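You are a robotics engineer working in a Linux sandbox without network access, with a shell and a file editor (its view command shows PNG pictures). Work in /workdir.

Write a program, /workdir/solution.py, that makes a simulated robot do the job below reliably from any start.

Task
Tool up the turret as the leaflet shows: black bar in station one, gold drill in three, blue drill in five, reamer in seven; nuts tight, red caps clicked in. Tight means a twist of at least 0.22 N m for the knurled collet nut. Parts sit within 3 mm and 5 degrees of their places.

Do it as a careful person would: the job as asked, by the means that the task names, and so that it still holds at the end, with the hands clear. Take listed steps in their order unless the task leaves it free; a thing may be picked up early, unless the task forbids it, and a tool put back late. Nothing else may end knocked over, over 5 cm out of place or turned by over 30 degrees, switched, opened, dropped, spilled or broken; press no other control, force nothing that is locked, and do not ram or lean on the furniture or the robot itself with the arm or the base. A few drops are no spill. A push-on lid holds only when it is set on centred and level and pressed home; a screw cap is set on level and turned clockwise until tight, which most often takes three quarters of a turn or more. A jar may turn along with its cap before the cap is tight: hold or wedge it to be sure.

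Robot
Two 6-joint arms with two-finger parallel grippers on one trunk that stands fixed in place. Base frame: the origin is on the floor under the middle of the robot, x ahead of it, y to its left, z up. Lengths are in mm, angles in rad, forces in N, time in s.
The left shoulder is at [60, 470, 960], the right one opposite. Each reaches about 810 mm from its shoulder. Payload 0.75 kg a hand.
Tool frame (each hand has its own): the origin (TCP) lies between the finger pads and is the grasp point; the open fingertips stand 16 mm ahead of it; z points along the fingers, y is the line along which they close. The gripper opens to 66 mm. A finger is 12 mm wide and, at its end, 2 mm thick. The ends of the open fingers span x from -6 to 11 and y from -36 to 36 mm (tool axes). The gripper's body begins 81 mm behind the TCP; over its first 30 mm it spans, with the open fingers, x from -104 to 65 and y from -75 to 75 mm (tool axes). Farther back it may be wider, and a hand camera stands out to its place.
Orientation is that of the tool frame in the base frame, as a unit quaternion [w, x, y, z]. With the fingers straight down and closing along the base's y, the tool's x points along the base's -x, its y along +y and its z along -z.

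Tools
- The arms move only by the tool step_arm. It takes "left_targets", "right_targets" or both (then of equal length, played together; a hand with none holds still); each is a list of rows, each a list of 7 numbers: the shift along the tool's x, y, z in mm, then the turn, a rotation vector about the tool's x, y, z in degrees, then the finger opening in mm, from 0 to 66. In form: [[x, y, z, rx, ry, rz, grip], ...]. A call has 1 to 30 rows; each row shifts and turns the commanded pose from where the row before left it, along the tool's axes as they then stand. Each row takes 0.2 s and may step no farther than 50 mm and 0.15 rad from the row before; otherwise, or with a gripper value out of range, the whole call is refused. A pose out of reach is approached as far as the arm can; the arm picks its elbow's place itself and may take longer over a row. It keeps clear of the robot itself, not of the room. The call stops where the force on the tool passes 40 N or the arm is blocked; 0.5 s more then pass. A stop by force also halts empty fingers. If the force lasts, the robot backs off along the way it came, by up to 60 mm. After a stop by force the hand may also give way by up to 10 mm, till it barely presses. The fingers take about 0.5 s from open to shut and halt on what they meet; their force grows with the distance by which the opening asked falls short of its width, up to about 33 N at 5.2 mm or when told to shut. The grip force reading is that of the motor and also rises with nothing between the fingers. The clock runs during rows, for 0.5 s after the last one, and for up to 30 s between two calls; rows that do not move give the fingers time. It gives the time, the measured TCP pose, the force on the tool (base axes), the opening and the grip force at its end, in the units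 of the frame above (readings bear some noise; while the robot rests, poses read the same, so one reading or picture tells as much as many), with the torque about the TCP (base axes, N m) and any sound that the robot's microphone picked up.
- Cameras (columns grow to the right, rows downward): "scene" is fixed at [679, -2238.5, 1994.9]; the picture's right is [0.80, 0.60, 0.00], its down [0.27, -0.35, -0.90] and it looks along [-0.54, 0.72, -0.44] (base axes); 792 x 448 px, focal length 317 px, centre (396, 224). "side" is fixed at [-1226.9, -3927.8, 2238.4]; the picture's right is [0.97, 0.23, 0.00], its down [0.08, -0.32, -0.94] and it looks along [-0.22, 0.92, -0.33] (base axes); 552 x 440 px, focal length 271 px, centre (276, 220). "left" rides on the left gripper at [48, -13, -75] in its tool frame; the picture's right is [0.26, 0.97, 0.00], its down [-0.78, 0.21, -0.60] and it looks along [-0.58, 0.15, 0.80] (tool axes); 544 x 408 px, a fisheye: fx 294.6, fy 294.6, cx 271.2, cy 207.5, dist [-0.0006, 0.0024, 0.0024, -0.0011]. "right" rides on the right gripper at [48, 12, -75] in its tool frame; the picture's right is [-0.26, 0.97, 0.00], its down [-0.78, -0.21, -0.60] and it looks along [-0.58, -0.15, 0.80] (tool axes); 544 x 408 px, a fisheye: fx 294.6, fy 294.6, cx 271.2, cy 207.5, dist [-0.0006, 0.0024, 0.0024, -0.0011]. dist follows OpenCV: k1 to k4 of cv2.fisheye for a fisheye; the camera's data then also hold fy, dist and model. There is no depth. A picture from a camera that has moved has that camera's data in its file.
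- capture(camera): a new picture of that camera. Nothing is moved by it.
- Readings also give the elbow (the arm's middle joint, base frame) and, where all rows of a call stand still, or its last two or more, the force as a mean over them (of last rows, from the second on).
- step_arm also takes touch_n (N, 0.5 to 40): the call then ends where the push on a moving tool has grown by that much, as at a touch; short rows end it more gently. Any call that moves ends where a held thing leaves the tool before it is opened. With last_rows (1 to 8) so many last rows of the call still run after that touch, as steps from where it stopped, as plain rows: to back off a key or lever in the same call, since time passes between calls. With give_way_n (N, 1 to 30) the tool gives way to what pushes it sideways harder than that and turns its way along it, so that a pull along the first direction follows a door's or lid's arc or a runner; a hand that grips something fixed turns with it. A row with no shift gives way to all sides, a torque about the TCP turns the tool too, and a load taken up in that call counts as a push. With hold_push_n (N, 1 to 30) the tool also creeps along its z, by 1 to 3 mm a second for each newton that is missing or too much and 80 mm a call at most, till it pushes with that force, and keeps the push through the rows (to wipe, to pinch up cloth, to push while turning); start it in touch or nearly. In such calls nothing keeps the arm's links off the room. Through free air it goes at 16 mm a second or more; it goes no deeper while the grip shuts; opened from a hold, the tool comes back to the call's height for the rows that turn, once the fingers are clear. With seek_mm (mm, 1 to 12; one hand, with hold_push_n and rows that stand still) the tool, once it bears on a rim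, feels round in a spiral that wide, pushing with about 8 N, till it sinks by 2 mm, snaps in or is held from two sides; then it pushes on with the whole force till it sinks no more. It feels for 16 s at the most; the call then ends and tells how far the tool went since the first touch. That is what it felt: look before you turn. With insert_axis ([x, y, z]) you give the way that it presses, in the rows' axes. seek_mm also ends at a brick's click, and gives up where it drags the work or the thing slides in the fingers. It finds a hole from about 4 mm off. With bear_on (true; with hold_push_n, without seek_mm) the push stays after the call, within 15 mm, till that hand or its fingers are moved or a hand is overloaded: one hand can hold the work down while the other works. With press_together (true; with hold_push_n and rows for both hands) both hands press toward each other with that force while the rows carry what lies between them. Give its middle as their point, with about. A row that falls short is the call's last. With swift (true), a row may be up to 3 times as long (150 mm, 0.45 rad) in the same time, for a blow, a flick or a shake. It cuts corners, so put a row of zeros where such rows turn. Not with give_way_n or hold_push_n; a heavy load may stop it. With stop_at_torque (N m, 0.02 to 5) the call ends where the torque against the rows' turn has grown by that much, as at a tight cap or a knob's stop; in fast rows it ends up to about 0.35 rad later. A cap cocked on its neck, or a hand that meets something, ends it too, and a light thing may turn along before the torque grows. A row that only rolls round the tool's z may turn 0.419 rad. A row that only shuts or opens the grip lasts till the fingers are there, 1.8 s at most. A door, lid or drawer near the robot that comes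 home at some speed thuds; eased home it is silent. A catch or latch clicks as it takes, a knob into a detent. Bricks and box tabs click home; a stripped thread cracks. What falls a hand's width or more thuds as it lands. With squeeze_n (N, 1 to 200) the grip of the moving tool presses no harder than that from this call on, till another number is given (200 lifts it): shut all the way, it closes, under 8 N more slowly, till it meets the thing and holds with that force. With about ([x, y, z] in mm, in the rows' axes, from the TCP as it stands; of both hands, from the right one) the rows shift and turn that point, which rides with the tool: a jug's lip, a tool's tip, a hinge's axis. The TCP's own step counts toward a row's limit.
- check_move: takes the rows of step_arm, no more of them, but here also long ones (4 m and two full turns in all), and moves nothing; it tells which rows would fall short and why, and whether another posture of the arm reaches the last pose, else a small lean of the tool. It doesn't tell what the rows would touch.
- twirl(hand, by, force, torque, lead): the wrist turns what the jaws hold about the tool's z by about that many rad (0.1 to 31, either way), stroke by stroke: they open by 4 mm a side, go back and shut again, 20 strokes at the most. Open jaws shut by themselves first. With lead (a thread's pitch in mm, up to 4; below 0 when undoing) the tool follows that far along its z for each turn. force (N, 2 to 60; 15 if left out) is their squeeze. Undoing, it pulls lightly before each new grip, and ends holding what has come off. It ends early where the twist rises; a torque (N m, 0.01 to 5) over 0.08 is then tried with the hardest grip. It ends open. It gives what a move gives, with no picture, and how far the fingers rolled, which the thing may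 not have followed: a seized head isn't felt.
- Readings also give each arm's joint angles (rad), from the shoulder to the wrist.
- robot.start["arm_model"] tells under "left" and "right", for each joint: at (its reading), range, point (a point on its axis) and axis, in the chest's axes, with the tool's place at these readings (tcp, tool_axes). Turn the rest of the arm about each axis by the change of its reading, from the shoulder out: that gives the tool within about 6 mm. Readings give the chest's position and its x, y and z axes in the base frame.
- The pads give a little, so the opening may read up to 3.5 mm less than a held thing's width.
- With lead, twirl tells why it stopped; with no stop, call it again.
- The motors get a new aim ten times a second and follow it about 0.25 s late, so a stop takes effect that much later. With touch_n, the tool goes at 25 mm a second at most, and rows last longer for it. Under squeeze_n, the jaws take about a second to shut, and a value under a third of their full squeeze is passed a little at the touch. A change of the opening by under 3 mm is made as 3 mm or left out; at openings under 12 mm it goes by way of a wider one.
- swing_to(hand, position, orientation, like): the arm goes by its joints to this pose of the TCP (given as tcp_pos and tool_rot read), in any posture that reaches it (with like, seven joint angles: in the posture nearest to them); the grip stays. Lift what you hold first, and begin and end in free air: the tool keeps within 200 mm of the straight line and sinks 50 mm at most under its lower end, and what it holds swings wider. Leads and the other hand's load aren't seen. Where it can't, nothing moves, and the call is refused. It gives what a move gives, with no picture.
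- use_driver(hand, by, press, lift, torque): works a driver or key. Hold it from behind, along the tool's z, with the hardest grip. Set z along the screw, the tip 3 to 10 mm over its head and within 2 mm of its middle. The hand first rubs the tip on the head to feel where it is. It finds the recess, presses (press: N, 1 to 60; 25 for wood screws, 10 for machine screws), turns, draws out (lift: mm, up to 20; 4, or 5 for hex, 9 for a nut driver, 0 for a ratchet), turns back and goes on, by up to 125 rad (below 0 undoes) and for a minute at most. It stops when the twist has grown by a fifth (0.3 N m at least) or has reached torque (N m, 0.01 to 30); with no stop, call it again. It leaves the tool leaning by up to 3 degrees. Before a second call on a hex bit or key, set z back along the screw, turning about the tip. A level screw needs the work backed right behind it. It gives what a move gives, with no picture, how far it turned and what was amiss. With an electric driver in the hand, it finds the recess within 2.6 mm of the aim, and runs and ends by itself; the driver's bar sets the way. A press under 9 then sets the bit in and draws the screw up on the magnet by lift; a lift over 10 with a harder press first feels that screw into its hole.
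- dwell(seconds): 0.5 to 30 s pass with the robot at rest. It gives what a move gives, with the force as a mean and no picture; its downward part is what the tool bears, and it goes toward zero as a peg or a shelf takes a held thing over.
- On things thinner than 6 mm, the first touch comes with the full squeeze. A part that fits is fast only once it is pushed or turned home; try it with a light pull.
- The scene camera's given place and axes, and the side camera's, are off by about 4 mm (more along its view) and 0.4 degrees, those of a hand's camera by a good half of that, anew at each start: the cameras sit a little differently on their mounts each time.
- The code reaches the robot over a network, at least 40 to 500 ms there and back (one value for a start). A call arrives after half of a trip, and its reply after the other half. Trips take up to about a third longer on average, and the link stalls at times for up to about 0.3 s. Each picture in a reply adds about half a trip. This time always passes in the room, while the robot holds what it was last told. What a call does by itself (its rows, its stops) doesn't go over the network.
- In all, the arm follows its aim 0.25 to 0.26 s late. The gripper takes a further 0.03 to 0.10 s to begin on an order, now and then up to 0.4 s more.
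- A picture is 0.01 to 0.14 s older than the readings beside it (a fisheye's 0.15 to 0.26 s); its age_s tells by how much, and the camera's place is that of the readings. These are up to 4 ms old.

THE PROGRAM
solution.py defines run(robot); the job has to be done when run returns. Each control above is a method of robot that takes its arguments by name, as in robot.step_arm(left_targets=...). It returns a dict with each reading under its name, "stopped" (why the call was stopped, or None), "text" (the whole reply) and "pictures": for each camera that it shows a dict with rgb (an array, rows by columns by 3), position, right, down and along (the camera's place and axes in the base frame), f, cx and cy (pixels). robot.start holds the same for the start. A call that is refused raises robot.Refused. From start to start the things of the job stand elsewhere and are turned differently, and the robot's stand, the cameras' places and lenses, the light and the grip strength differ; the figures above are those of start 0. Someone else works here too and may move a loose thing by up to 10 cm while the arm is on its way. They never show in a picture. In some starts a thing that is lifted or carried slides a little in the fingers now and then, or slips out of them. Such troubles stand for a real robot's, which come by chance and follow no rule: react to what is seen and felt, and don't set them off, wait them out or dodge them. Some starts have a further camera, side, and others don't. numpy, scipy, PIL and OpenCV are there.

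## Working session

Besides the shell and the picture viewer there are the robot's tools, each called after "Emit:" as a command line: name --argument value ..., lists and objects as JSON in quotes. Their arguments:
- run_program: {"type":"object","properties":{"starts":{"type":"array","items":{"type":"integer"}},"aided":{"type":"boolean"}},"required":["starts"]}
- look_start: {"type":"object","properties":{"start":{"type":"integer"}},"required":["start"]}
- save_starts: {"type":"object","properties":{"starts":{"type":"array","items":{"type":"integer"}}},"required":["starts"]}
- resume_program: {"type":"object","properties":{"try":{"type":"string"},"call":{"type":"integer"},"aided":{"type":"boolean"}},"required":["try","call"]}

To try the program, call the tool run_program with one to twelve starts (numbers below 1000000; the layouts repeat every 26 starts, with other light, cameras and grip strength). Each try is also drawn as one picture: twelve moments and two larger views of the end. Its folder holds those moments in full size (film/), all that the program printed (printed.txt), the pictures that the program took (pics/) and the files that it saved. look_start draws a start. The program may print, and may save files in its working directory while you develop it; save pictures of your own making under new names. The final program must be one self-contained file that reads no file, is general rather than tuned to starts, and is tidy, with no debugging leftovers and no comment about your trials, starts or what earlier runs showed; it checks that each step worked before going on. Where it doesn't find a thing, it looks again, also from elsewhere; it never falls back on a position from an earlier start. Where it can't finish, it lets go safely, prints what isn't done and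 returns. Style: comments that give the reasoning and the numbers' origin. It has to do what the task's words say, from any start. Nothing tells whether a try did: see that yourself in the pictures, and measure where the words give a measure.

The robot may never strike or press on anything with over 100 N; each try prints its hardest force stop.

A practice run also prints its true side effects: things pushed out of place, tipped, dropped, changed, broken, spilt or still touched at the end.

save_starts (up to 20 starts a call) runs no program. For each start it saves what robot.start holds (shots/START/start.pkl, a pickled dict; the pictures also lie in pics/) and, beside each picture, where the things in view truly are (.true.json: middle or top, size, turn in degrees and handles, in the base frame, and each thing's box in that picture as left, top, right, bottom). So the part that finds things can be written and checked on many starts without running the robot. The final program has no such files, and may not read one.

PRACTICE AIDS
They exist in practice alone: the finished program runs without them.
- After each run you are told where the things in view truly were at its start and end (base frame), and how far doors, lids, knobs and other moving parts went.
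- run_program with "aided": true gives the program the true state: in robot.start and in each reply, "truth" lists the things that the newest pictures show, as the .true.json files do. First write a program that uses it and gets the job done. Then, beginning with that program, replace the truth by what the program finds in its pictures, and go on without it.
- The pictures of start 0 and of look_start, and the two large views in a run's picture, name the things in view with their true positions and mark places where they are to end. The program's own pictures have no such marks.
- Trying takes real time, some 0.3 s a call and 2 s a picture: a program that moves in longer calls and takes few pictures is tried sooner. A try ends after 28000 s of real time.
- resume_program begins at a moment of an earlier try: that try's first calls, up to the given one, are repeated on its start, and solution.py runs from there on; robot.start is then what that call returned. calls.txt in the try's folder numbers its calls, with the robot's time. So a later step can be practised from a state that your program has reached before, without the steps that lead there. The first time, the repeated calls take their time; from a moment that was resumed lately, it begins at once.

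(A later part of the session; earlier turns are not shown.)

Emit:
run_program --starts '[215,216,217,218,219,220,221,222,223,224,225,226]' --aided true

```text
start 215: the program ran to its end; ended at 2922 s after 1584 calls; force stops 0; side effects: none; picture: runs/064_start215/film.png
truly, at the start (base frame, mm): boring holder middle [342.0, 84.0, 775.0], turned 162.0 degrees; reducing sleeve middle [302.0, -143.0, 759.0], turned -104.0 degrees; boring holder middle [692.0, 343.0, 775.0], turned 180.0 degrees; reducing sleeve middle [647.0, 16.0, 759.0], turned -7.0 degrees; collet holder middle [346.0, 359.0, 778.0], turned -98.0 degrees; spring collet middle [632.0, -104.0, 759.0], turned -152.0 degrees; collet holder middle [608.0, 209.0, 778.0], turned 82.0 degrees; spring collet middle [299.0, -50.0, 759.0], turned -80.0 degrees; twist drill middle [555.0, -123.0, 801.0], turned -90.0 degrees; boring bar middle [555.0, -177.0, 794.0], turned -90.0 degrees; reamer middle [555.0, -232.0, 796.0], turned -90.0 degrees; short spot drill middle [555.0, -288.0, 785.0], turned -90.0 degrees; knurled collet nut middle [388.0, 423.0, 753.0], turned -4.0 degrees; knurled collet nut middle [341.0, 191.0, 753.0], turned 173.0 degrees; blanking cap middle [628.0, -226.0, 754.0], turned 75.0 degrees; blanking cap middle [357.0, 7.0, 754.0], turned 108.0 degrees
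truly, at the end (base frame, mm): boring holder middle [412.0, 70.0, 801.0], turned 174.0 degrees; reducing sleeve middle [577.0, 70.0, 827.0], turned -65.0 degrees; boring holder middle [578.0, 70.0, 801.0], turned 156.0 degrees; reducing sleeve middle [412.0, 70.0, 827.0], turned 35.0 degrees; collet holder middle [495.0, -13.0, 804.0], turned -99.0 degrees; collet holder middle [495.0, 153.0, 804.0], turned 118.0 degrees; twist drill middle [494.0, -12.0, 872.0], turned 98.0 degrees; boring bar middle [412.0, 70.0, 855.0], turned -91.0 degrees; reamer middle [496.0, 154.0, 867.0], turned 15.0 degrees; short spot drill middle [577.0, 70.0, 846.0], turned -167.0 degrees; knurled collet nut middle [495.0, 153.0, 845.0], turned -124.0 degrees; knurled collet nut middle [495.0, -13.0, 845.0], turned 44.0 degrees; blanking cap middle [436.0, 129.0, 802.0], turned 165.0 degrees; blanking cap middle [554.0, 11.0, 802.0], turned 52.0 degrees; blanking cap middle [554.0, 129.0, 802.0], turned 56.0 degrees; blanking cap middle [436.0, 11.0, 802.0], turned 148.0 degrees
The turret is tooled up.

start 216: the program ran to its end; ended at 1849 s after 1253 calls; force stops 0; side effects: none; picture: runs/064_start216/film.png
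truly, at the start (base frame, mm): boring holder middle [618.0, 421.0, 775.0], turned -55.0 degrees; reducing sleeve middle [426.0, -24.0, 759.0], turned -73.0 degrees; boring holder middle [586.0, 157.0, 775.0], turned 95.0 degrees; reducing sleeve middle [621.0, 94.0, 759.0], turned -108.0 degrees; collet holder middle [410.0, 468.0, 778.0], turned 118.0 degrees; spring collet middle [602.0, -269.0, 759.0], turned -115.0 degrees; collet holder middle [313.0, 297.0, 778.0], turned 130.0 degrees; spring collet middle [272.0, -213.0, 759.0], turned -70.0 degrees; twist drill middle [505.0, -73.0, 801.0], turned -90.0 degrees; boring bar middle [505.0, -127.0, 794.0], turned -90.0 degrees; reamer middle [505.0, -182.0, 796.0], turned -90.0 degrees; short spot drill middle [505.0, -238.0, 785.0], turned -90.0 degrees; knurled collet nut middle [511.0, 499.0, 753.0], turned -34.0 degrees; knurled collet nut middle [299.0, 380.0, 753.0], turned -53.0 degrees; blanking cap middle [298.0, 93.0, 754.0], turned 161.0 degrees; blanking cap middle [273.0, -9.0, 754.0], turned 179.0 degrees
truly, at the end (base frame, mm): boring holder middle [528.0, 120.0, 801.0], turned -87.0 degrees; reducing sleeve middle [362.0, 121.0, 827.0], turned -92.0 degrees; boring holder middle [362.0, 120.0, 801.0], turned -116.0 degrees; reducing sleeve middle [528.0, 120.0, 827.0], turned -139.0 degrees; collet holder middle [445.0, 37.0, 804.0], turned -35.0 degrees; collet holder middle [445.0, 203.0, 804.0], turned 117.0 degrees; twist drill middle [445.0, 37.0, 872.0], turned 102.0 degrees; boring bar middle [362.0, 121.0, 855.0], turned -121.0 degrees; reamer middle [445.0, 203.0, 867.0], turned 106.0 degrees; short spot drill middle [528.0, 120.0, 846.0], turned -11.0 degrees; knurled collet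 nut middle [445.0, 203.0, 845.0], turned -94.0 degrees; knurled collet nut middle [445.0, 37.0, 845.0], turned 145.0 degrees; blanking cap middle [504.0, 179.0, 802.0], turned -11.0 degrees; blanking cap middle [504.0, 61.0, 802.0], turned -96.0 degrees; blanking cap middle [386.0, 61.0, 802.0], turned 48.0 degrees; blanking cap middle [386.0, 179.0, 802.0], turned 43.0 degrees
At the red cap of station 8: a red cap has been moved.
The turret is tooled up.

start 217: the program ran to its end; ended at 1753 s after 1280 calls; force stops 0; side effects: none; picture: runs/064_start217/film.png
truly, at the start (base frame, mm): boring holder middle [554.0, 416.0, 775.0], turned -24.0 degrees; reducing sleeve middle [660.0, -38.0, 759.0], turned 12.0 degrees; boring holder middle [392.0, 181.0, 775.0], turned -90.0 degrees; reducing sleeve middle [717.0, -305.0, 759.0], turned -53.0 degrees; collet holder middle [386.0, 272.0, 778.0], turned 90.0 degrees; collet holder middle [584.0, 140.0, 778.0], turned -8.0 degrees; spring collet middle [494.0, -346.0, 759.0], turned -51.0 degrees; twist drill middle [555.0, -173.0, 801.0], turned -90.0 degrees; boring bar middle [555.0, -227.0, 794.0], turned -90.0 degrees; reamer middle [555.0, -282.0, 796.0], turned -90.0 degrees; knurled collet nut middle [330.0, 386.0, 753.0], turned 171.0 degrees; knurled collet nut middle [658.0, 243.0, 753.0], turned 10.0 degrees; blanking cap middle [322.0, -217.0, 754.0], turned 116.0 degrees; blanking cap middle [667.0, -202.0, 754.0], turned 19.0 degrees; blanking cap middle [353.0, -79.0, 754.0], turned -130.0 degrees; blanking cap middle [370.0, -475.0, 754.0], turned 179.0 degrees
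truly, at the end (base frame, mm): boring holder middle [412.0, 20.0, 801.0], turned 22.0 degrees; reducing sleeve middle [413.0, 20.0, 827.0], turned -35.0 degrees; boring holder middle [579.0, 20.0, 801.0], turned 169.0 degrees; reducing sleeve middle [579.0, 20.0, 827.0], turned -87.0 degrees; collet holder middle [495.0, -63.0, 804.0], turned 159.0 degrees; collet holder middle [495.0, 103.0, 804.0], turned 97.0 degrees; twist drill middle [495.0, -63.0, 872.0], turned -166.0 degrees; boring bar middle [413.0, 20.0, 855.0], turned -139.0 degrees; reamer middle [495.0, 103.0, 867.0], turned 39.0 degrees; short spot drill middle [579.0, 21.0, 846.0], turned -163.0 degrees; knurled collet nut middle [495.0, 103.0, 845.0], turned 25.0 degrees; knurled collet nut middle [495.0, -63.0, 845.0], turned 107.0 degrees; blanking cap middle [554.0, -39.0, 802.0], turned -105.0 degrees; blanking cap middle [436.0, 79.0, 802.0], turned 36.0 degrees; blanking cap middle [436.0, -39.0, 802.0], turned -150.0 degrees; blanking cap middle [554.0, 79.0, 802.0], turned -7.0 degrees
The turret is tooled up.

start 218: the program ran to its end; ended at 2092 s after 1347 calls; force stops 0; side effects: none; picture: runs/064_start218/film.png
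truly, at the start (base frame, mm): boring holder middle [478.0, 537.0, 763.0], turned -145.0 degrees; reducing sleeve middle [637.0, 52.0, 759.0], turned -59.0 degrees; boring holder middle [642.0, 184.0, 775.0], turned 87.0 degrees; reducing sleeve middle [744.0, -325.0, 759.0], turned -24.0 degrees; collet holder middle [723.0, 287.0, 778.0], turned -113.0 degrees; spring collet middle [454.0, -115.0, 759.0], turned 116.0 degrees; collet holder middle [539.0, 409.0, 778.0], turned -95.0 degrees; knurled collet nut middle [388.0, 299.0, 753.0], turned 67.0 degrees; knurled collet nut middle [725.0, 362.0, 753.0], turned -148.0 degrees; blanking cap middle [348.0, -96.0, 754.0], turned 77.0 degrees; blanking cap middle [619.0, -251.0, 754.0], turned 4.0 degrees; blanking cap middle [406.0, -441.0, 754.0], turned 137.0 degrees; blanking cap middle [565.0, -428.0, 754.0], turned 91.0 degrees
truly, at the end (base frame, mm): boring holder middle [412.0, 20.0, 801.0], turned -152.0 degrees; reducing sleeve middle [579.0, 20.0, 827.0], turned -41.0 degrees; boring holder middle [578.0, 20.0, 801.0], turned 61.0 degrees; reducing sleeve middle [411.0, 21.0, 827.0], turned -62.0 degrees; collet holder middle [495.0, -63.0, 804.0], turned -20.0 degrees; spring collet middle [495.0, 103.0, 835.0], turned 139.0 degrees; collet holder middle [495.0, 103.0, 804.0], turned 51.0 degrees; twist drill middle [496.0, -62.0, 872.0], turned 33.0 degrees; boring bar middle [411.0, 21.0, 855.0], turned -146.0 degrees; reamer middle [495.0, 103.0, 867.0], turned -127.0 degrees; short spot drill middle [578.0, 21.0, 846.0], turned -162.0 degrees; knurled collet nut middle [495.0, 103.0, 845.0], turned -134.0 degrees; knurled collet nut middle [495.0, -63.0, 845.0], turned -14.0 degrees;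 blanking cap middle [436.0, -39.0, 802.0], turned 121.0 degrees; blanking cap middle [436.0, 79.0, 802.0], turned -145.0 degrees; blanking cap middle [554.0, -38.0, 802.0], turned 53.0 degrees
The turret is tooled up.

start 219: the program ran to its end; ended at 1849 s after 1232 calls; force stops 0; side effects: none; picture: runs/064_start219/film.png
truly, at the start (base frame, mm): boring holder middle [348.0, 386.0, 775.0], turned -138.0 degrees; reducing sleeve middle [574.0, -162.0, 759.0], turned -91.0 degrees; boring holder middle [463.0, 383.0, 775.0], turned 170.0 degrees; reducing sleeve middle [654.0, -368.0, 759.0], turned -54.0 degrees; collet holder middle [626.0, 316.0, 778.0], turned -60.0 degrees; spring collet middle [353.0, -486.0, 759.0], turned -95.0 degrees; collet holder middle [456.0, 163.0, 778.0], turned 170.0 degrees; spring collet middle [466.0, -347.0, 759.0], turned 39.0 degrees; twist drill middle [505.0, -173.0, 801.0], turned -90.0 degrees; boring bar middle [505.0, -227.0, 794.0], turned -90.0 degrees; short spot drill middle [505.0, -338.0, 785.0], turned -90.0 degrees; knurled collet nut middle [356.0, 214.0, 753.0], turned 145.0 degrees; knurled collet nut middle [274.0, 130.0, 753.0], turned 85.0 degrees; blanking cap middle [580.0, -56.0, 754.0], turned -122.0 degrees; blanking cap middle [290.0, -46.0, 754.0], turned 49.0 degrees; blanking cap middle [280.0, -319.0, 754.0], turned -167.0 degrees
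truly, at the end (base frame, mm): boring holder middle [362.0, 20.0, 801.0], turned -114.0 degrees; reducing sleeve middle [362.0, 19.0, 827.0], turned -59.0 degrees; boring holder middle [528.0, 20.0, 801.0], turned -78.0 degrees; reducing sleeve middle [528.0, 19.0, 827.0], turned -46.0 degrees; collet holder middle [445.0, -63.0, 804.0], turned 1.0 degrees; spring collet middle [445.0, 103.0, 835.0], turned -106.0 degrees; collet holder middle [445.0, 103.0, 804.0], turned 157.0 degrees; twist drill middle [445.0, -62.0, 872.0], turned -57.0 degrees; boring bar middle [362.0, 19.0, 855.0], turned -149.0 degrees; reamer middle [445.0, 103.0, 867.0], turned -95.0 degrees; short spot drill middle [528.0, 20.0, 846.0], turned 170.0 degrees; knurled collet nut middle [445.0, 103.0, 845.0], turned -105.0 degrees; knurled collet nut middle [445.0, -63.0, 845.0], turned -174.0 degrees; blanking cap middle [386.0, 79.0, 802.0], turned -111.0 degrees; blanking cap middle [386.0, -39.0, 802.0], turned -94.0 degrees; blanking cap middle [504.0, -39.0, 802.0], turned 101.0 degrees
At the collet nut of station 7: a collet nut has been moved.
The turret is tooled up.

start 220: the program ran to its end; ended at 2457 s after 1269 calls; force stops 0; side effects: none; picture: runs/064_start220/film.png
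truly, at the start (base frame, mm): boring holder middle [347.0, 65.0, 775.0], turned 32.0 degrees; reducing sleeve middle [334.0, -51.0, 759.0], turned -163.0 degrees; boring holder middle [343.0, 148.0, 775.0], turned -10.0 degrees; reducing sleeve middle [317.0, -231.0, 759.0], turned 132.0 degrees; collet holder middle [682.0, 258.0, 778.0], turned -51.0 degrees; spring collet middle [350.0, -559.0, 759.0], turned 168.0 degrees; collet holder middle [455.0, 61.0, 778.0], turned -121.0 degrees; spring collet middle [601.0, -361.0, 759.0], turned -146.0 degrees; twist drill middle [555.0, -272.0, 801.0], turned -90.0 degrees; boring bar middle [555.0, -327.0, 794.0], turned -90.0 degrees; reamer middle [555.0, -382.0, 796.0], turned -90.0 degrees; knurled collet nut middle [319.0, -154.0, 753.0], turned 156.0 degrees; knurled collet nut middle [404.0, 278.0, 753.0], turned -166.0 degrees; blanking cap middle [635.0, -472.0, 754.0], turned -56.0 degrees; blanking cap middle [460.0, -227.0, 754.0], turned 165.0 degrees; blanking cap middle [644.0, -286.0, 754.0], turned 60.0 degrees
truly, at the end (base frame, mm): boring holder middle [578.0, -80.0, 801.0], turned -22.0 degrees; reducing sleeve middle [413.0, -80.0, 827.0], turned 162.0 degrees; boring holder middle [412.0, -80.0, 801.0], turned 123.0 degrees; reducing sleeve middle [579.0, -80.0, 827.0], turned -14.0 degrees; collet holder middle [495.0, 3.0, 804.0], turned 13.0 degrees; collet holder middle [495.0, -163.0, 804.0], turned -158.0 degrees; twist drill middle [495.0, -163.0, 872.0], turned 159.0 degrees; boring bar middle [412.0, -80.0, 855.0], turned -76.0 degrees; reamer middle [496.0, 3.0, 867.0], turned -56.0 degrees; short spot drill middle [579.0, -80.0, 846.0], turned -170.0 degrees; knurled collet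 nut middle [495.0, -163.0, 845.0], turned -143.0 degrees; knurled collet nut middle [495.0, 3.0, 845.0], turned 104.0 degrees; blanking cap middle [554.0, -138.0, 802.0], turned -23.0 degrees; blanking cap middle [554.0, -21.0, 802.0], turned 122.0 degrees; blanking cap middle [436.0, -21.0, 802.0], turned 140.0 degrees; blanking cap middle [436.0, -139.0, 802.0], turned 150.0 degrees
The turret is tooled up.

start 221: the program ran to its end; ended at 1766 s after 1224 calls; force stops 0; side effects: none; picture: runs/064_start221/film.png
truly, at the start (base frame, mm): boring holder middle [376.0, 106.0, 775.0], turned -15.0 degrees; reducing sleeve middle [705.0, -305.0, 759.0], turned -172.0 degrees; boring holder middle [398.0, 401.0, 775.0], turned -7.0 degrees; reducing sleeve middle [603.0, -152.0, 759.0], turned -61.0 degrees; collet holder middle [640.0, 273.0, 778.0], turned -92.0 degrees; spring collet middle [511.0, -217.0, 759.0], turned 90.0 degrees; collet holder middle [576.0, 153.0, 762.0], turned -117.0 degrees; spring collet middle [319.0, -296.0, 759.0], turned -150.0 degrees; knurled collet nut middle [362.0, 204.0, 753.0], turned -164.0 degrees; knurled collet nut middle [384.0, 293.0, 753.0], turned 88.0 degrees; blanking cap middle [342.0, -87.0, 754.0], turned 77.0 degrees; blanking cap middle [328.0, -240.0, 754.0], turned 91.0 degrees; blanking cap middle [318.0, -387.0, 754.0], turned 20.0 degrees; blanking cap middle [330.0, 9.0, 754.0], turned -178.0 degrees
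truly, at the end (base frame, mm): boring holder middle [412.0, 20.0, 801.0], turned -20.0 degrees; reducing sleeve middle [578.0, 20.0, 827.0], turned 165.0 degrees; boring holder middle [578.0, 20.0, 801.0], turned -145.0 degrees; reducing sleeve middle [412.0, 19.0, 827.0], turned -47.0 degrees; collet holder middle [495.0, 103.0, 804.0], turned -76.0 degrees; collet holder middle [495.0, -63.0, 804.0], turned -16.0 degrees; twist drill middle [495.0, -62.0, 872.0], turned 29.0 degrees; boring bar middle [412.0, 19.0, 855.0], turned 19.0 degrees; reamer middle [495.0, 104.0, 867.0], turned -105.0 degrees; short spot drill middle [578.0, 20.0, 846.0], turned -167.0 degrees; knurled collet nut middle [495.0, 103.0, 845.0], turned 15.0 degrees; knurled collet nut middle [495.0, -63.0, 845.0], turned -14.0 degrees; blanking cap middle [436.0, -39.0, 802.0], turned 47.0 degrees; blanking cap middle [436.0, 79.0, 802.0], turned -21.0 degrees; blanking cap middle [554.0, -39.0, 802.0], turned 168.0 degrees; blanking cap middle [554.0, 79.0, 802.0], turned 126.0 degrees
The turret is tooled up.

start 222: the program ran to its end; ended at 2547 s after 1329 calls; force stops 0; side effects: none; picture: runs/064_start222/film.png
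truly, at the start (base frame, mm): boring holder middle [435.0, 285.0, 775.0], turned -149.0 degrees; reducing sleeve middle [347.0, -126.0, 759.0], turned 26.0 degrees; boring holder middle [497.0, 61.0, 775.0], turned -17.0 degrees; reducing sleeve middle [621.0, -186.0, 759.0], turned 74.0 degrees; collet holder middle [683.0, 208.0, 778.0], turned -89.0 degrees; spring collet middle [305.0, -354.0, 759.0], turned -139.0 degrees; collet holder middle [564.0, 271.0, 778.0], turned -21.0 degrees; spring collet middle [318.0, -425.0, 759.0], turned 56.0 degrees; twist drill middle [555.0, -273.0, 801.0], turned -90.0 degrees; boring bar middle [555.0, -327.0, 794.0], turned -90.0 degrees; knurled collet nut middle [364.0, 191.0, 753.0], turned 18.0 degrees; knurled collet nut middle [396.0, 56.0, 753.0], turned 112.0 degrees; blanking cap middle [332.0, -204.0, 754.0], turned -106.0 degrees; blanking cap middle [615.0, -315.0, 754.0], turned 129.0 degrees
truly, at the end (base frame, mm): boring holder middle [578.0, -80.0, 801.0], turned 50.0 degrees; reducing sleeve middle [413.0, -80.0, 827.0], turned -85.0 degrees; boring holder middle [412.0, -80.0, 801.0], turned -1.0 degrees; reducing sleeve middle [578.0, -79.0, 827.0], turned 59.0 degrees; collet holder middle [495.0, -163.0, 804.0], turned 171.0 degrees; spring collet middle [495.0, 3.0, 835.0], turned -152.0 degrees; collet holder middle [495.0, 3.0, 804.0], turned -47.0 degrees; twist drill middle [496.0, -162.0, 872.0], turned -20.0 degrees; boring bar middle [413.0, -80.0, 855.0], turned -48.0 degrees; reamer middle [495.0, 3.0, 867.0], turned -69.0 degrees; short spot drill middle [579.0, -79.0, 846.0], turned -173.0 degrees; knurled collet nut middle [495.0, 3.0, 845.0], turned -134.0 degrees; knurled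 collet nut middle [495.0, -163.0, 845.0], turned -176.0 degrees; blanking cap middle [436.0, -139.0, 802.0], turned -138.0 degrees; blanking cap middle [554.0, -21.0, 802.0], turned 178.0 degrees; blanking cap middle [436.0, -21.0, 802.0], turned -150.0 degrees
At the reducing sleeve of station 1: a reducing sleeve has been moved.
The turret is tooled up.

start 223: the program ran to its end; ended at 2078 s after 1308 calls; force stops 0; side effects: none; picture: runs/064_start223/film.png
truly, at the start (base frame, mm): boring holder middle [316.0, 410.0, 775.0], turned -46.0 degrees; reducing sleeve middle [455.0, -211.0, 759.0], turned 174.0 degrees; boring holder middle [456.0, 521.0, 775.0], turned 149.0 degrees; reducing sleeve middle [285.0, -96.0, 759.0], turned 139.0 degrees; collet holder middle [602.0, 410.0, 778.0], turned 37.0 degrees; spring collet middle [594.0, 67.0, 759.0], turned -86.0 degrees; collet holder middle [556.0, 220.0, 778.0], turned 141.0 degrees; spring collet middle [291.0, -247.0, 759.0], turned -157.0 degrees; twist drill middle [505.0, -72.0, 801.0], turned -90.0 degrees; boring bar middle [505.0, -127.0, 794.0], turned -90.0 degrees; reamer middle [505.0, -182.0, 796.0], turned -90.0 degrees; short spot drill middle [505.0, -237.0, 785.0], turned -90.0 degrees; knurled collet nut middle [290.0, 315.0, 753.0], turned -145.0 degrees; knurled collet nut middle [329.0, 523.0, 753.0], turned -78.0 degrees; blanking cap middle [627.0, -174.0, 754.0], turned -164.0 degrees; blanking cap middle [304.0, 30.0, 754.0], turned 117.0 degrees
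truly, at the end (base frame, mm): boring holder middle [362.0, 120.0, 801.0], turned -81.0 degrees; reducing sleeve middle [361.0, 120.0, 827.0], turned 85.0 degrees; boring holder middle [528.0, 120.0, 801.0], turned -150.0 degrees; reducing sleeve middle [528.0, 120.0, 827.0], turned 164.0 degrees; collet holder middle [445.0, 203.0, 804.0], turned -1.0 degrees; collet holder middle [445.0, 37.0, 804.0], turned 30.0 degrees; twist drill middle [445.0, 37.0, 872.0], turned -125.0 degrees; boring bar middle [361.0, 120.0, 855.0], turned -114.0 degrees; reamer middle [445.0, 203.0, 867.0], turned 150.0 degrees; short spot drill middle [529.0, 120.0, 846.0], turned 21.0 degrees; knurled collet nut middle [445.0, 37.0, 845.0], turned -154.0 degrees; knurled collet nut middle [445.0, 203.0, 845.0], turned -4.0 degrees; blanking cap middle [504.0, 179.0, 802.0], turned -95.0 degrees; blanking cap middle [504.0, 62.0, 802.0], turned 10.0 degrees; blanking cap middle [386.0, 61.0, 802.0], turned -87.0 degrees; blanking cap middle [386.0, 179.0, 802.0], turned 155.0 degrees
At the collet nut of station 3: a collet nut has been moved.
The turret is tooled up.

start 224: the program ran to its end; ended at 1886 s after 1209 calls; force stops 0; side effects: none; picture: runs/064_start224/film.png
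truly, at the start (base frame, mm): boring holder middle [548.0, 337.0, 775.0], turned -157.0 degrees; reducing sleeve middle [461.0, -422.0, 759.0], turned -56.0 degrees; boring holder middle [592.0, 241.0, 775.0], turned 41.0 degrees; reducing sleeve middle [616.0, -353.0, 759.0], turned 103.0 degrees; collet holder middle [523.0, 102.0, 778.0], turned -31.0 degrees; spring collet middle [605.0, -237.0, 759.0], turned 8.0 degrees; collet holder middle [284.0, 183.0, 778.0], turned -111.0 degrees; spring collet middle [587.0, -160.0, 759.0], turned 164.0 degrees; twist drill middle [505.0, -223.0, 801.0], turned -90.0 degrees; boring bar middle [505.0, -277.0, 794.0], turned -90.0 degrees; reamer middle [505.0, -332.0, 796.0], turned -90.0 degrees; short spot drill middle [505.0, -388.0, 785.0], turned -90.0 degrees; knurled collet nut middle [281.0, 43.0, 753.0], turned 19.0 degrees; knurled collet nut middle [433.0, 377.0, 753.0], turned 5.0 degrees; blanking cap middle [301.0, -144.0, 754.0], turned -56.0 degrees; blanking cap middle [689.0, -357.0, 754.0], turned -61.0 degrees
truly, at the end (base frame, mm): boring holder middle [528.0, -30.0, 801.0], turned -75.0 degrees; reducing sleeve middle [528.0, -31.0, 827.0], turned 103.0 degrees; boring holder middle [362.0, -30.0, 801.0], turned 2.0 degrees; reducing sleeve middle [362.0, -30.0, 827.0], turned 144.0 degrees; collet holder middle [445.0, -113.0, 804.0], turned 169.0 degrees; collet holder middle [445.0, 53.0, 804.0], turned 40.0 degrees; twist drill middle [445.0, -113.0, 872.0], turned -146.0 degrees; boring bar middle [362.0, -30.0, 855.0], turned 88.0 degrees; reamer middle [446.0, 53.0, 867.0], turned -152.0 degrees; short spot drill middle [528.0, -31.0, 846.0], turned 82.0 degrees; knurled collet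 nut middle [445.0, -113.0, 845.0], turned 155.0 degrees; knurled collet nut middle [445.0, 53.0, 845.0], turned 104.0 degrees; blanking cap middle [504.0, 29.0, 802.0], turned 62.0 degrees; blanking cap middle [386.0, 29.0, 802.0], turned 32.0 degrees; blanking cap middle [386.0, -89.0, 802.0], turned 60.0 degrees; blanking cap middle [504.0, -89.0, 802.0], turned 54.0 degrees
The turret is tooled up.

start 225: the program ran to its end; ended at 2335 s after 1204 calls; force stops 6, the hardest at 40 N; side effects: none; picture: runs/064_start225/film.png
truly, at the start (base frame, mm): boring holder middle [488.0, 285.0, 775.0], turned -13.0 degrees; reducing sleeve middle [314.0, -380.0, 759.0], turned 8.0 degrees; boring holder middle [580.0, 270.0, 775.0], turned -96.0 degrees; collet holder middle [633.0, 83.0, 778.0], turned -175.0 degrees; spring collet middle [447.0, -540.0, 759.0], turned -136.0 degrees; collet holder middle [630.0, 9.0, 778.0], turned 158.0 degrees; spring collet middle [406.0, -193.0, 759.0], turned 41.0 degrees; twist drill middle [555.0, -273.0, 801.0], turned -90.0 degrees; boring bar middle [555.0, -327.0, 794.0], turned -90.0 degrees; reamer middle [555.0, -382.0, 796.0], turned -90.0 degrees; knurled collet nut middle [346.0, 32.0, 753.0], turned 115.0 degrees; knurled collet nut middle [368.0, 174.0, 753.0], turned -113.0 degrees; blanking cap middle [705.0, -450.0, 754.0], turned 172.0 degrees; blanking cap middle [344.0, -219.0, 754.0], turned -74.0 degrees; blanking cap middle [604.0, -448.0, 754.0], turned -36.0 degrees; blanking cap middle [319.0, -432.0, 754.0], turned 107.0 degrees
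truly, at the end (base frame, mm): boring holder middle [412.0, -80.0, 801.0], turned 86.0 degrees; reducing sleeve middle [578.0, -80.0, 827.0], turned 148.0 degrees; boring holder middle [578.0, -80.0, 801.0], turned 51.0 degrees; reducing sleeve middle [412.0, -81.0, 827.0], turned -25.0 degrees; collet holder middle [495.0, 3.0, 804.0], turned -84.0 degrees; collet holder middle [647.0, 111.0, 763.0], turned -40.0 degrees; spring collet middle [406.0, -193.0, 759.0], turned 41.0 degrees; twist drill middle [555.0, -273.0, 801.0], turned -90.0 degrees; boring bar middle [412.0, -80.0, 855.0], turned 53.0 degrees; reamer middle [495.0, 3.0, 867.0], turned -50.0 degrees; short spot drill middle [578.0, -80.0, 846.0], turned 58.0 degrees; knurled collet nut middle [346.0, 32.0, 753.0], turned 115.0 degrees; knurled collet nut middle [495.0, 3.0, 845.0], turned 107.0 degrees; blanking cap middle [554.0, -21.0, 802.0], turned -132.0 degrees; blanking cap middle [436.0, -139.0, 802.0], turned -54.0 degrees; blanking cap middle [436.0, -21.0, 802.0], turned 6.0 degrees
At the collet holder of station 3: the collet holder does not come up.
Putting down the collet holder: the collet holder does not come up.
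Putting down the collet holder: the collet holder does not come up.
Putting down the collet holder: the collet holder does not come up.
At the collet holder of station 3: there is no way to fetch it.
At the collet holder of station 3: there is no way to fetch it.
At the collet holder of station 3: there is no way to fetch it.
Not done: the collet holder of station 3; the spring collet of station 3; the gold drill of station 3; the collet nut of station 3.

start 226: the program ran to its end; ended at 2754 s after 1462 calls; force stops 0; side effects: boring bar on the floor; picture: runs/064_start226/film.png
truly, at the start (base frame, mm): boring holder middle [661.0, 294.0, 775.0], turned 109.0 degrees; reducing sleeve middle [301.0, 30.0, 759.0], turned -146.0 degrees; boring holder middle [402.0, 185.0, 775.0], turned 81.0 degrees; reducing sleeve middle [354.0, 51.0, 759.0], turned -170.0 degrees; collet holder middle [373.0, 105.0, 778.0], turned 91.0 degrees; spring collet middle [644.0, -195.0, 759.0], turned 116.0 degrees; collet holder middle [639.0, 393.0, 778.0], turned -54.0 degrees; spring collet middle [494.0, -450.0, 759.0], turned -153.0 degrees; twist drill middle [555.0, -173.0, 801.0], turned -90.0 degrees; boring bar middle [555.0, -227.0, 794.0], turned -90.0 degrees; reamer middle [555.0, -282.0, 796.0], turned -90.0 degrees; short spot drill middle [555.0, -338.0, 785.0], turned -90.0 degrees; knurled collet nut middle [312.0, 197.0, 753.0], turned -3.0 degrees; knurled collet nut middle [386.0, 301.0, 753.0], turned 1.0 degrees; blanking cap middle [606.0, -413.0, 754.0], turned 159.0 degrees; blanking cap middle [673.0, -293.0, 754.0], turned 57.0 degrees
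truly, at the end (base frame, mm): boring holder middle [412.0, 20.0, 801.0], turned 70.0 degrees; reducing sleeve middle [412.0, 20.0, 827.0], turned -86.0 degrees; boring holder middle [578.0, 20.0, 801.0], turned -142.0 degrees; reducing sleeve middle [578.0, 20.0, 827.0], turned 150.0 degrees; collet holder middle [495.0, -63.0, 804.0], turned 50.0 degrees; collet holder middle [495.0, 103.0, 804.0], turned 60.0 degrees; spring collet middle [494.0, 104.0, 835.0], turned 119.0 degrees; twist drill middle [496.0, -63.0, 872.0], turned -39.0 degrees; boring bar middle [105.0, -457.0, 6.0], turned -26.0 degrees; reamer middle [494.0, 104.0, 867.0], turned 12.0 degrees; short spot drill middle [578.0, 20.0, 846.0], turned -164.0 degrees; knurled collet nut middle [495.0, -63.0, 845.0], turned -134.0 degrees; knurled collet nut middle [495.0, 103.0, 845.0], turned -135.0 degrees; blanking cap middle [554.0, 79.0, 802.0], turned 139.0 degrees; blanking cap middle [436.0, 79.0, 802.0], turned 82.0 degrees; blanking cap middle [436.0, -39.0, 802.0], turned -105.0 degrees
At the black bar of station 1: it is not seen in its seat.
At the black bar of station 1: it is not to be found.
At the black bar of station 1: it is not to be found.
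At the black bar of station 1: it is not to be found.
Not done: the black bar of station 1.
```

```bash
cd /workdir && grep -n "CRASH" runs/064*/log.txt | head; n=$(grep -n "DO the black bar" runs/064_start226/log.txt | head -1 | cut -d: -f1); sed -n "$n,+22p" runs/064_start226/log.txt | cut -c1-420; echo; n=$(grep -n "DO the red cap of station 2" runs/064_start225/log.txt | head -1 | cut -d: -f1); grep -n "DRAG\|ASIDE\|SHOVE" runs/064_start225/log.txt;  n=$(grep -n "DO the collet holder of station 7" runs/064_start225/log.txt | head -1 | cut -d: -f1); sed -n "$n,+50p" runs/064_start225/log.txt | cut -c1-330
```

```text
DO the black bar of station 1 1 f 0
TAKE black bar right lean 30 h52 spin 230 open 28 cost 0.4 [  60.2 -247.6    3.8] lift 52.0 call 1151 t 1702.2
  confirm v [123, 124] [1, 1] a0.75 c1.00 flip-0.00 d [0.2 0.1 0.1] T[-0.3  0.5  1.1] t0/0 y-90
  look v125 a0.76 n93 dfoot [-0.1  0.2  1.1] dax 0.3 corr [-0.2 -0.2  0.2] T[-0.2  0.3  0.5] t1/1 y-90
 PUT [-82.9  -0.1  67.6] spin 50 cost 0.0 lift 62.0 w 10.8 call 1168
  look v126 a0.60 n91 dfoot [ -8.  -11.5 -18. ] dax 10.4 corr [-0.1  0.3 -0. ] T[ -5.9  -6.6 -23.9] t21/10 y28
  mouth [-0.5  0.1  0.1] a0.64 T[ 0.3 -0.1 -0.2] t0/0 y-86
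   feel_down True 0.6,1.3,15.6(0) 0.1,1.7,13.6(-3) 0.6,2.5,12.2(-6) 1.1,3.3,12.2(-10) 1.5,3.6,12.1(-14) 1.7,3.8,12.1(-18) 0.5,1.1,12.4(-18) -0.3,-0.2,12.1(-18) -0.4,-0.5,12.2(-18) -0.4,-0.6,12.2(-18) -0.3,-0.5,12.5(-18) -0.3,-0.6,12.5(-18) -0.3,-0.8,12.5(-18) -1.3,-5.0,7.3(-13) -0.8,-6.0,-0.1(5) 0.5,-4.1,-2.6(-0) 3.0,-2.0,-3.4(-2) 3.5,-1.7,-5.6(-2) F [-5.2 -9.4  1.2] lead [0. 0. 0.] call 1190
   lower None 3.1,-1.6,33.5(0) 5.1,1.6,29.8(-6) 5.1,3.1,21.6(-8) 5.2,3.6,12.1(-1) 5.3,4.1,4.3(-2) 5.7,4.9,0.7(-1) 6.0,5.2,-1.8(-1) 7.2,4.9,-4.4(-0) 7.7,5.4,-5.5(-2) 7.9,5.6,-7.6(-3) 7.8,5.9,-10.7(0) F [-1.5 -1.1  7.8] lead [0. 0. 0.] call 1200
      !! 1202 None thud, thud
 AT the black bar of station 1 v [127] a0.25 c0.51 n76 [ 0.1 -0.2 67.4] home True  t 1768.3
PRINT At the black bar of station 1: it is not seen in its seat. call 1204
REVIEW red2 0.75/121 red4 0.78/562 red6 0.77/465 red8 0.76/308 col7 0.64/311 col3 0.73/363 rea7 0.71/287 gol3 0.61/323 col7 0.64/540 col3 0.69/497 bor1 0.74/248 blu5 0.68/108
REVIEW red2 0.77/232 red4 0.79/582 red6 0.76/550 red8 0.76/420 col7 0.67/501 col3 0.73/493 rea7 0.69/365 gol3 0.64/384 col7 0.65/657 col3 0.73/604 bor5 0.75/245 bor1 0.74/459 blu5 0.66/249
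REVIEW red2 0.75/525 red4 0.79/582 red6 0.76/550 red8 0.76/582 col7 0.67/512 col3 0.74/461 rea7 0.72/347 gol3 0.64/393 col7 0.62/651 col3 0.75/604 bor5 0.75/493 bor1 0.74/459 blu5 0.69/286
STOCK missing ['black bar'] odd [] call 1325
STATE 18 call 1325 t 2335.1
DO the black bar of station 1 1 f 1
PRINT At the black bar of station 1: it is not to be found. call 1325
REVIEW red2 0.78/484 red4 0.75/237 red6 0.75/236 red8 0.76/484 col7 0.61/257 col3 0.72/258 rea7 0.74/234 gol3 0.57/246 col7 0.63/368 col3 0.69/236 bor5 0.75/373 bor1 0.72/390 blu5 0.67/232
STOCK missing ['black bar'] odd [] call 1362
STATE 19 call 1362 t 2450.0
DO the black bar of station 1 1 f 2

DO the collet holder of station 7 7 f 0
TAKE collet holder left lean 40 h65 spin 80 open 48 cost 1.2 [138.5 162.8  -0.1] lift 27.0 call 206 t 325.1
  confirm v [48, 49] [1, 1] a0.68 c1.00 flip-0.43 d [ 0.7  0.1 -0.1] T[-0.9  0.2  0.5] t0/0 y-175
  look v50 a0.66 n194 dfoot [ 1.5 -1.7  0.8] dax 0.7 corr [ 0.1 -0.   0. ] T[-0.3 -0.1  0.9] t1/1 y-175
 PUT [ 0.  83.  25.5] spin 285 cost 0.5 lift 62.0 w 31.2 call 225
  look v51 a0.68 n200 dfoot [-1.1  2.4  0.2] dax 2.6 corr [0.2 0.1 0.3] T[0.2 0.  0.6] t1/3 y161
   feel_down True 2.4,-2.5,17.1(0) 1.6,-1.7,13.7(-2) 1.4,-0.7,10.2(-1) 0.6,-0.2,7.8(-1) 1.2,-0.6,8.3(-3) 2.3,-0.7,7.8(-5) 2.6,-0.4,6.6(-7) 1.8,0.1,4.4(-7) 1.5,0.6,2.8(-1) 0.9,1.1,0.9(-1) 1.7,0.7,1.2(-3) 2.0,0.8,-0.2(-4) 1.9,-0.5,-0.2(-2) 1.2,-0.6,-1.7(-3) 1.6,-1.5,-1.6(-3) 0.2,-0.4,-5.8(-1) F [ 5.5 -4.5 -1. ] lead [0. 0. 0.] cal
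   lower None 0.2,-0.4,30.7(0) 0.3,-0.9,22.7(-2) 0.7,-1.8,15.8(-3) 1.3,-2.8,8.2(-2) 1.8,-3.3,1.5(-2) 2.1,-3.8,1.1(-3) 2.4,-4.3,0.7(-5) F [-1.3  2.7  8.7] lead [-0.3  0.7 -5.1] call 251
 AT the collet holder of station 7 v [52] a0.69 c1.00 n214 [-0.6  0.5 26. ] home True T[0.3 0.  0.3] t0/1 y161 t 389.4
STATE 5 call 256 t 389.4
DO the collet holder of station 3 3 f 0
TAKE collet holder right lean 50 h74 spin 150 open 48 cost 5.9 [135.5  88.6  -0.2] lift 22.0 call 256 t 389.4
  confirm v [53, 54] [1, 1] a0.71 c1.00 flip-0.39 d [-0.5 -0.1  0.1] T[-0.   0.5  0.4] t0/0 y158
      !! 272 stopped in row 1 (right hand): the force on the tool passed its limit at 40 N (the readings are from after the stop); the commanded pose is now the measured one None
PRINT At the collet holder of station 3: the collet holder does not come up. call 276
      !! 279 stopped in row 1 (right hand): the force on the tool passed its limit at 40 N (the readings are from after the stop); the commanded pose is now the measured one None
      !! 285 stopped in row 1 (right hand): the force on the tool passed its limit at 40 N (the readings are from after the stop); the commanded pose is now the measured one None
PRINT Putting down the collet holder: the collet holder does not come up. call 287
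      !! 290 stopped in row 1 (right hand): the force on the tool passed its limit at 40 N (the readings are from after the stop); the commanded pose is now the measured one None
      !! 296 stopped in row 1 (right hand): the force on the tool passed its limit at 40 N (the readings are from after the stop); the commanded pose is now the measured one None
PRINT Putting down the collet holder: the collet holder does not come up. call 298
      !! 302 stopped in row 1 (right hand): the force on the tool passed its limit at 40 N (the readings are from after the stop); the commanded pose is now the measured one None
PRINT Putting down the collet holder: the collet holder does not come up. call 308
   lower None 0.0,0.0,20.3(0) 0.0,0.0,23.6(-13) 0.0,0.0,26.8(-26) F [ 3.1  3.7 -7.4] lead [ -2.8  -3.  -26.2] call 310
REVIEW red2 0.78/367 red4 0.79/598 red6 0.79/529 red8 0.78/349 col7 0.70/1003
CLOSE [151.6 190.8  23.3] [73, 74, 75]
STOCK missing [] odd [('collet holder', array([152., 191.,  23.]), 91)] call 359
STATE 6 call 359 t 553.9
DO the collet holder of station 3 3 f 1
MAKESHIFT collet holder 0
PRINT At the collet holder of station 3: there is no way to fetch it. call 364
REVIEW red2 0.77/542 red4 0.76/590 red6 0.78/544 red8 0.78/478 col7 0.60/617
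CLOSE [151.9 190.7  23.1] [94, 95, 96]
STOCK missing [] odd [('collet holder', array([152., 191.,  23.]), 90)] call 409
STATE 7 call 409 t 803.0
DO the collet holder of station 3 3 f 2
MAKESHIFT collet holder 0
PRINT At the collet holder of station 3: there is no way to fetch it. call 413
REVIEW red2 0.78/460 red4 0.75/586 red6 0.79/587 red8 0.76/297 col7 0.67/864
CLOSE [151.5 190.7  23.2] [115, 116, 117]
STOCK missing [] odd [('collet holder', array([152., 191.,  23.]), 90)] call 458
STATE 8 call 458 t 1047.8
DO the collet holder of station 3 3 f 3
MAKESHIFT collet holder 0
PRINT At the collet holder of station 3: there is no way to fetch it. call 462
REVIEW red2 0.79/379 red4 0.79/597 red6 0.80/535 red8 0.77/350 col7 0.72/997
CLOSE [151.5 190.8  22.9] [136, 137, 138]
STOCK missing [] odd [('collet holder', array([152., 191.,  23.]), 90)] call 507
STATE 9 call 507 t 1296.6
DO the spring collet of station 7 7 f 0
TAKE spring collet right lean 30 h36 spin 20 open 40 cost 0.2 [ -47.9 -460.    -0. ] lift 22.0 call 507 t 1296.6
```

```bash
cd /workdir && cat t73.py; cat t30.py; ulimit -v 3000000; python3 t73.py 064_start225 264 312 | cut -c1-250; python3 t30.py 064_start226 125 126 127
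```

```text
from dev import *
S=pickle.load(open(f'runs/{sys.argv[1]}/servo.pkl','rb'));a,b=map(int,sys.argv[2:4])
np.set_printoptions(precision=1)
for s in S:
    if a<=s['call']<=b:
        h=s['hand'];p0,g,p=(forward(h,s[k]).p for k in('q0','goal','q'))
        print(s['call'],'z0 %.0f'%p0[2],'want',g-p0,'got',p-p0,'dq want',((s['goal']-s['q0'])*1e3).round()[[1,2,4]],'got',((s['q']-s['q0'])*1e3).round()[[1,2,4]],'q',s['q'][[1,2,4]].round(2).tolist(),'F',s['F'].round())
from dev import *
V=views(sys.argv[1]);ims=[]
for i in map(int,sys.argv[2:]):
    v=V[i];im=draw(v,s=1.4,gamma=.8)
    for n,p in v.d['parts']:
        k=[k for k in KIT if k.name==n][0];E=k.edges(Pose(*p),v.camera.p,4.0);dots(im,v,E.points,s=1.4)
    if v.d['held']:
        k=[k for k in KIT if k.name==v.d['held'][0]][0];E=k.edges(v.tool@Pose(*v.d['held'][1]),v.camera.p,2.0);dots(im,v,E.points,s=1.4,col=(255,255,0))
    cv2.putText(im,str(i),(10,30),0,1,(0,255,255),2);ims.append(im)
if len(ims)>1 and len(ims)%2: ims.append(ims[0]*0)
cv2.imwrite('v/a.png',ims[0] if len(ims)==1 else np.vstack([np.hstack(ims[k:k+2]) for k in range(0,len(ims),2)]))
264 z0 840 want [10.7  8.9 -6.6] got [10.7  8.8 -8.5] dq want [  76. -128.   49.] got [  80. -131.   52.] q [1.06, 0.84, 0.37] F [-17. -14.   4.]
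265 z0 831 want [ 7.   6.4 -5.7] got [ 7.4  5.7 -5.4] dq want [  61. -102.   37.] got [  62. -106.   45.] q [1.12, 0.74, 0.41] F [-18. -14.   3.]
267 z0 826 want [-0.1  0.   8. ] got [-1.1 -0.8 -0. ] dq want [-14.   1.  13.] got [-2. -1. 14.] q [1.12, 0.73, 0.43] F [20. 15. -8.]
268 z0 826 want [2.9 2.2 7.9] got [1.8 0.1 2.1] dq want [ -5.  -3. -19.] got [ -1.   1. -12.] q [1.12, 0.73, 0.42] F [ 16.  12. -10.]
269 z0 828 want [0.6 1.7 7.9] got [0.2 0.  0.3] dq want [-10.  -2.   1.] got [-1.  1. -2.] q [1.12, 0.73, 0.41] F [  9.   5. -11.]
270 z0 829 want [0.8 2.  8. ] got [-0.7  1.   0.7] dq want [-8. -4. -0.] got [-1.  0.  0.] q [1.12, 0.73, 0.41] F [ 16.  14. -14.]
271 z0 829 want [1.4 1.  7.9] got [-0.1  1.   1. ] dq want [-9. -4.  1.] got [-0. -1. -2.] q [1.12, 0.73, 0.41] F [ 11.  10. -17.]
273 z0 830 want [1.5 0.  7.9] got [-0.3 -2.4 -2.5] dq want [-10.  -3.   6.] got [-1.  4.  7.] q [1.12, 0.73, 0.42] F [12.  8. -8.]
274 z0 828 want [2.  2.5 8. ] got [-0.2  2.1  1.3] dq want [-4. -8. -7.] got [  0.   1. -11.] q [1.12, 0.74, 0.41] F [ 23.  16. -10.]
275 z0 829 want [1.8 0.2 7.9] got [-1.  -1.  -1.3] dq want [-8. -9.  9.] got [-1.  2.  9.] q [1.11, 0.74, 0.42] F [  2.   2. -12.]
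276 z0 828 want [3.1 1.4 7.9] got [3.2 1.1 7.3] dq want [ -3. -11.  -5.] got [ -0. -17.   3.] q [1.11, 0.72, 0.42] F [  2.   0. -10.]
277 z0 835 want [-0.1  0.   8. ] got [ 0.3 -0.   0.7] dq want [-13.  -1.  14.] got [-0. -2.  1.] q [1.11, 0.72, 0.42] F [ 26.  20. -17.]
278 z0 836 want [1.3 1.3 7.9] got [-0.8  0.7  0.4] dq want [-9. -2. -3.] got [-1. -0.  3.] q [1.11, 0.72, 0.42] F [ 21.  18. -17.]
280 z0 836 want [2.2 0.7 7.9] got [-0.9 -1.  -1.6] dq want [-8. -2. -6.] got [-1.  1.  9.] q [1.11, 0.72, 0.43] F [-8. -5. -4.]
281 z0 834 want [3.3 1.8 7.9] got [3.6 0.3 3.6] dq want [ -4.  -4. -19.] got [ -0.   0. -24.] q [1.11, 0.72, 0.41] F [ 0. -2. -7.]
282 z0 838 want [-1.2  0.9  8. ] got [-0.9  0.  -0.6] dq want [-13.  -2.  20.] got [-0. -1.  6.] q [1.11, 0.72, 0.41] F [ 18.  14. -13.]
283 z0 837 want [0.5 1.5 8. ] got [-2.9  1.2 -0.7] dq want [-9. -4.  4.] got [-0. -5. 20.] q [1.11, 0.71, 0.43] F [  9.   9. -14.]
284 z0 837 want [3.5 0.3 7.9] got [ 3.2 -0.2  3.6] dq want [ -8.   1. -17.] got [ -1.   0. -18.] q [1.11, 0.71, 0.42] F [ 29.  23. -16.]
286 z0 840 want [-0.6 -0.2  7.9] got [-3.6 -2.1 -7.3] dq want [-15.   2.  16.] got [ 1.  9. 19.] q [1.11, 0.72, 0.43] F [ 16.  14. -11.]
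287 z0 833 want [4.  2.6 7.9] got [3.  0.7 3.6] dq want [ -1.  -8. -24.] got [ -1.   1. -23.] q [1.11, 0.72, 0.41] F [ 17.  14. -11.]
288 z0 837 want [-0.1  0.1  8. ] got [-1.  -0.5 -0.8] dq want [-13.  -1.  14.] got [-1. -1. 10.] q [1.11, 0.72, 0.42] F [ 14.  10. -15.]
289 z0 836 want [2.8 1.9 7.9] got [0.8 2.  3. ] dq want [ -5.  -4. -16.] got [ -1.  -1. -12.] q [1.11, 0.72, 0.41] F [ 20.  16. -15.]
291 z0 839 want [ 1.2 -0.6  7.9] got [-1.5 -2.5 -4.8] dq want [-12.  -1.   8.] got [-1.  9.  8.] q [1.11, 0.73, 0.42] F [18. 15. -9.]
292 z0 834 want [3.5 2.5 7.9] got [2.  0.6 2.6] dq want [ -1. -11. -15.] got [  0.  -1. -14.] q [1.11, 0.73, 0.4] F [-1. -1. -8.]
293 z0 837 want [0.8 1.4 8. ] got [0.  1.  3.1] dq want [-7. -9.  9.] got [-1. -8.  9.] q [1.11, 0.72, 0.41] F [ -3.  -1. -10.]
294 z0 840 want [0.6 0.3 7.9] got [-0.9  1.   0.6] dq want [-12.  -1.   7.] got [ 0. -5.  8.] q [1.11, 0.72, 0.42] F [ 13.  10. -13.]
295 z0 840 want [ 2.1 -0.3  7.9] got [ 1.1 -0.6  1.3] dq want [-11.   3.  -6.] got [-0. -3.  0.] q [1.11, 0.71, 0.42] F [ 14.  11. -15.]
297 z0 842 want [0.8 0.2 7.9] got [-1.2 -2.2 -3.6] dq want [-13.   5.  -2.] got [-1.  7.  8.] q [1.11, 0.72, 0.43] F [16. 13. -7.]
298 z0 838 want [2.4 2.6 8. ] got [1.3 2.5 2.1] dq want [ -5.  -2. -20.] got [  0.   6. -30.] q [1.11, 0.73, 0.4] F [ 23.  19. -11.]
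299 z0 840 want [-0.1  0.1  8. ] got [-1.8 -1.8 -3.3] dq want [-13.  -1.  14.] got [-2.  5. 14.] q [1.1, 0.73, 0.41] F [ 19.  14. -15.]
300 z0 837 want [3.7 3.2 8. ] got [2.2 1.7 3.7] dq want [  0.  -9. -24.] got [ -0.  -0. -21.] q [1.1, 0.73, 0.39] F [ 15.  11. -14.]
301 z0 841 want [0.6 0.9 8. ] got [-0.4  0.9  0.8] dq want [-9. -7. 12.] got [-0. -1.  0.] q [1.1, 0.73, 0.39] F [ 22.  18. -17.]
303 z0 841 want [1.7 0.4 7.9] got [-0.1 -0.7  0.6] dq want [-7. -8.  6.] got [-1. -5. 13.] q [1.1, 0.73, 0.41] F [ 6.  4. -6.]
304 z0 842 want [1.7 1.2 7.9] got [ 0.5 -0.3  0.3] dq want [-8. -3. -5.] got [-0.  1. -2.] q [1.1, 0.73, 0.4] F [ 3.  1. -7.]
305 z0 842 want [1.2 1.6 8. ] got [-0.3  0.9  0.8] dq want [-8. -4. -3.] got [-0. -0. -2.] q [1.1, 0.73, 0.4] F [  8.   8. -10.]
306 z0 843 want [1.4 0.6 7.9] got [ 0.8 -0.9  0.5] dq want [-9. -3.  1.] got [-1.  0. -0.] q [1.1, 0.73, 0.4] F [  6.   4. -13.]
307 z0 844 want [0.6 1.5 8. ] got [-1.5  2.2  0.7] dq want [-9. -4.  2.] got [-0. -1.  1.] q [1.1, 0.73, 0.4] F [ 12.  10. -14.]
308 z0 844 want [ 2.1 -0.6  7.9] got [ 1.4 -0.9  2. ] dq want [-10.  -2.   3.] got [-1. -4.  3.] q [1.1, 0.72, 0.4] F [ 14.  11. -16.]
```

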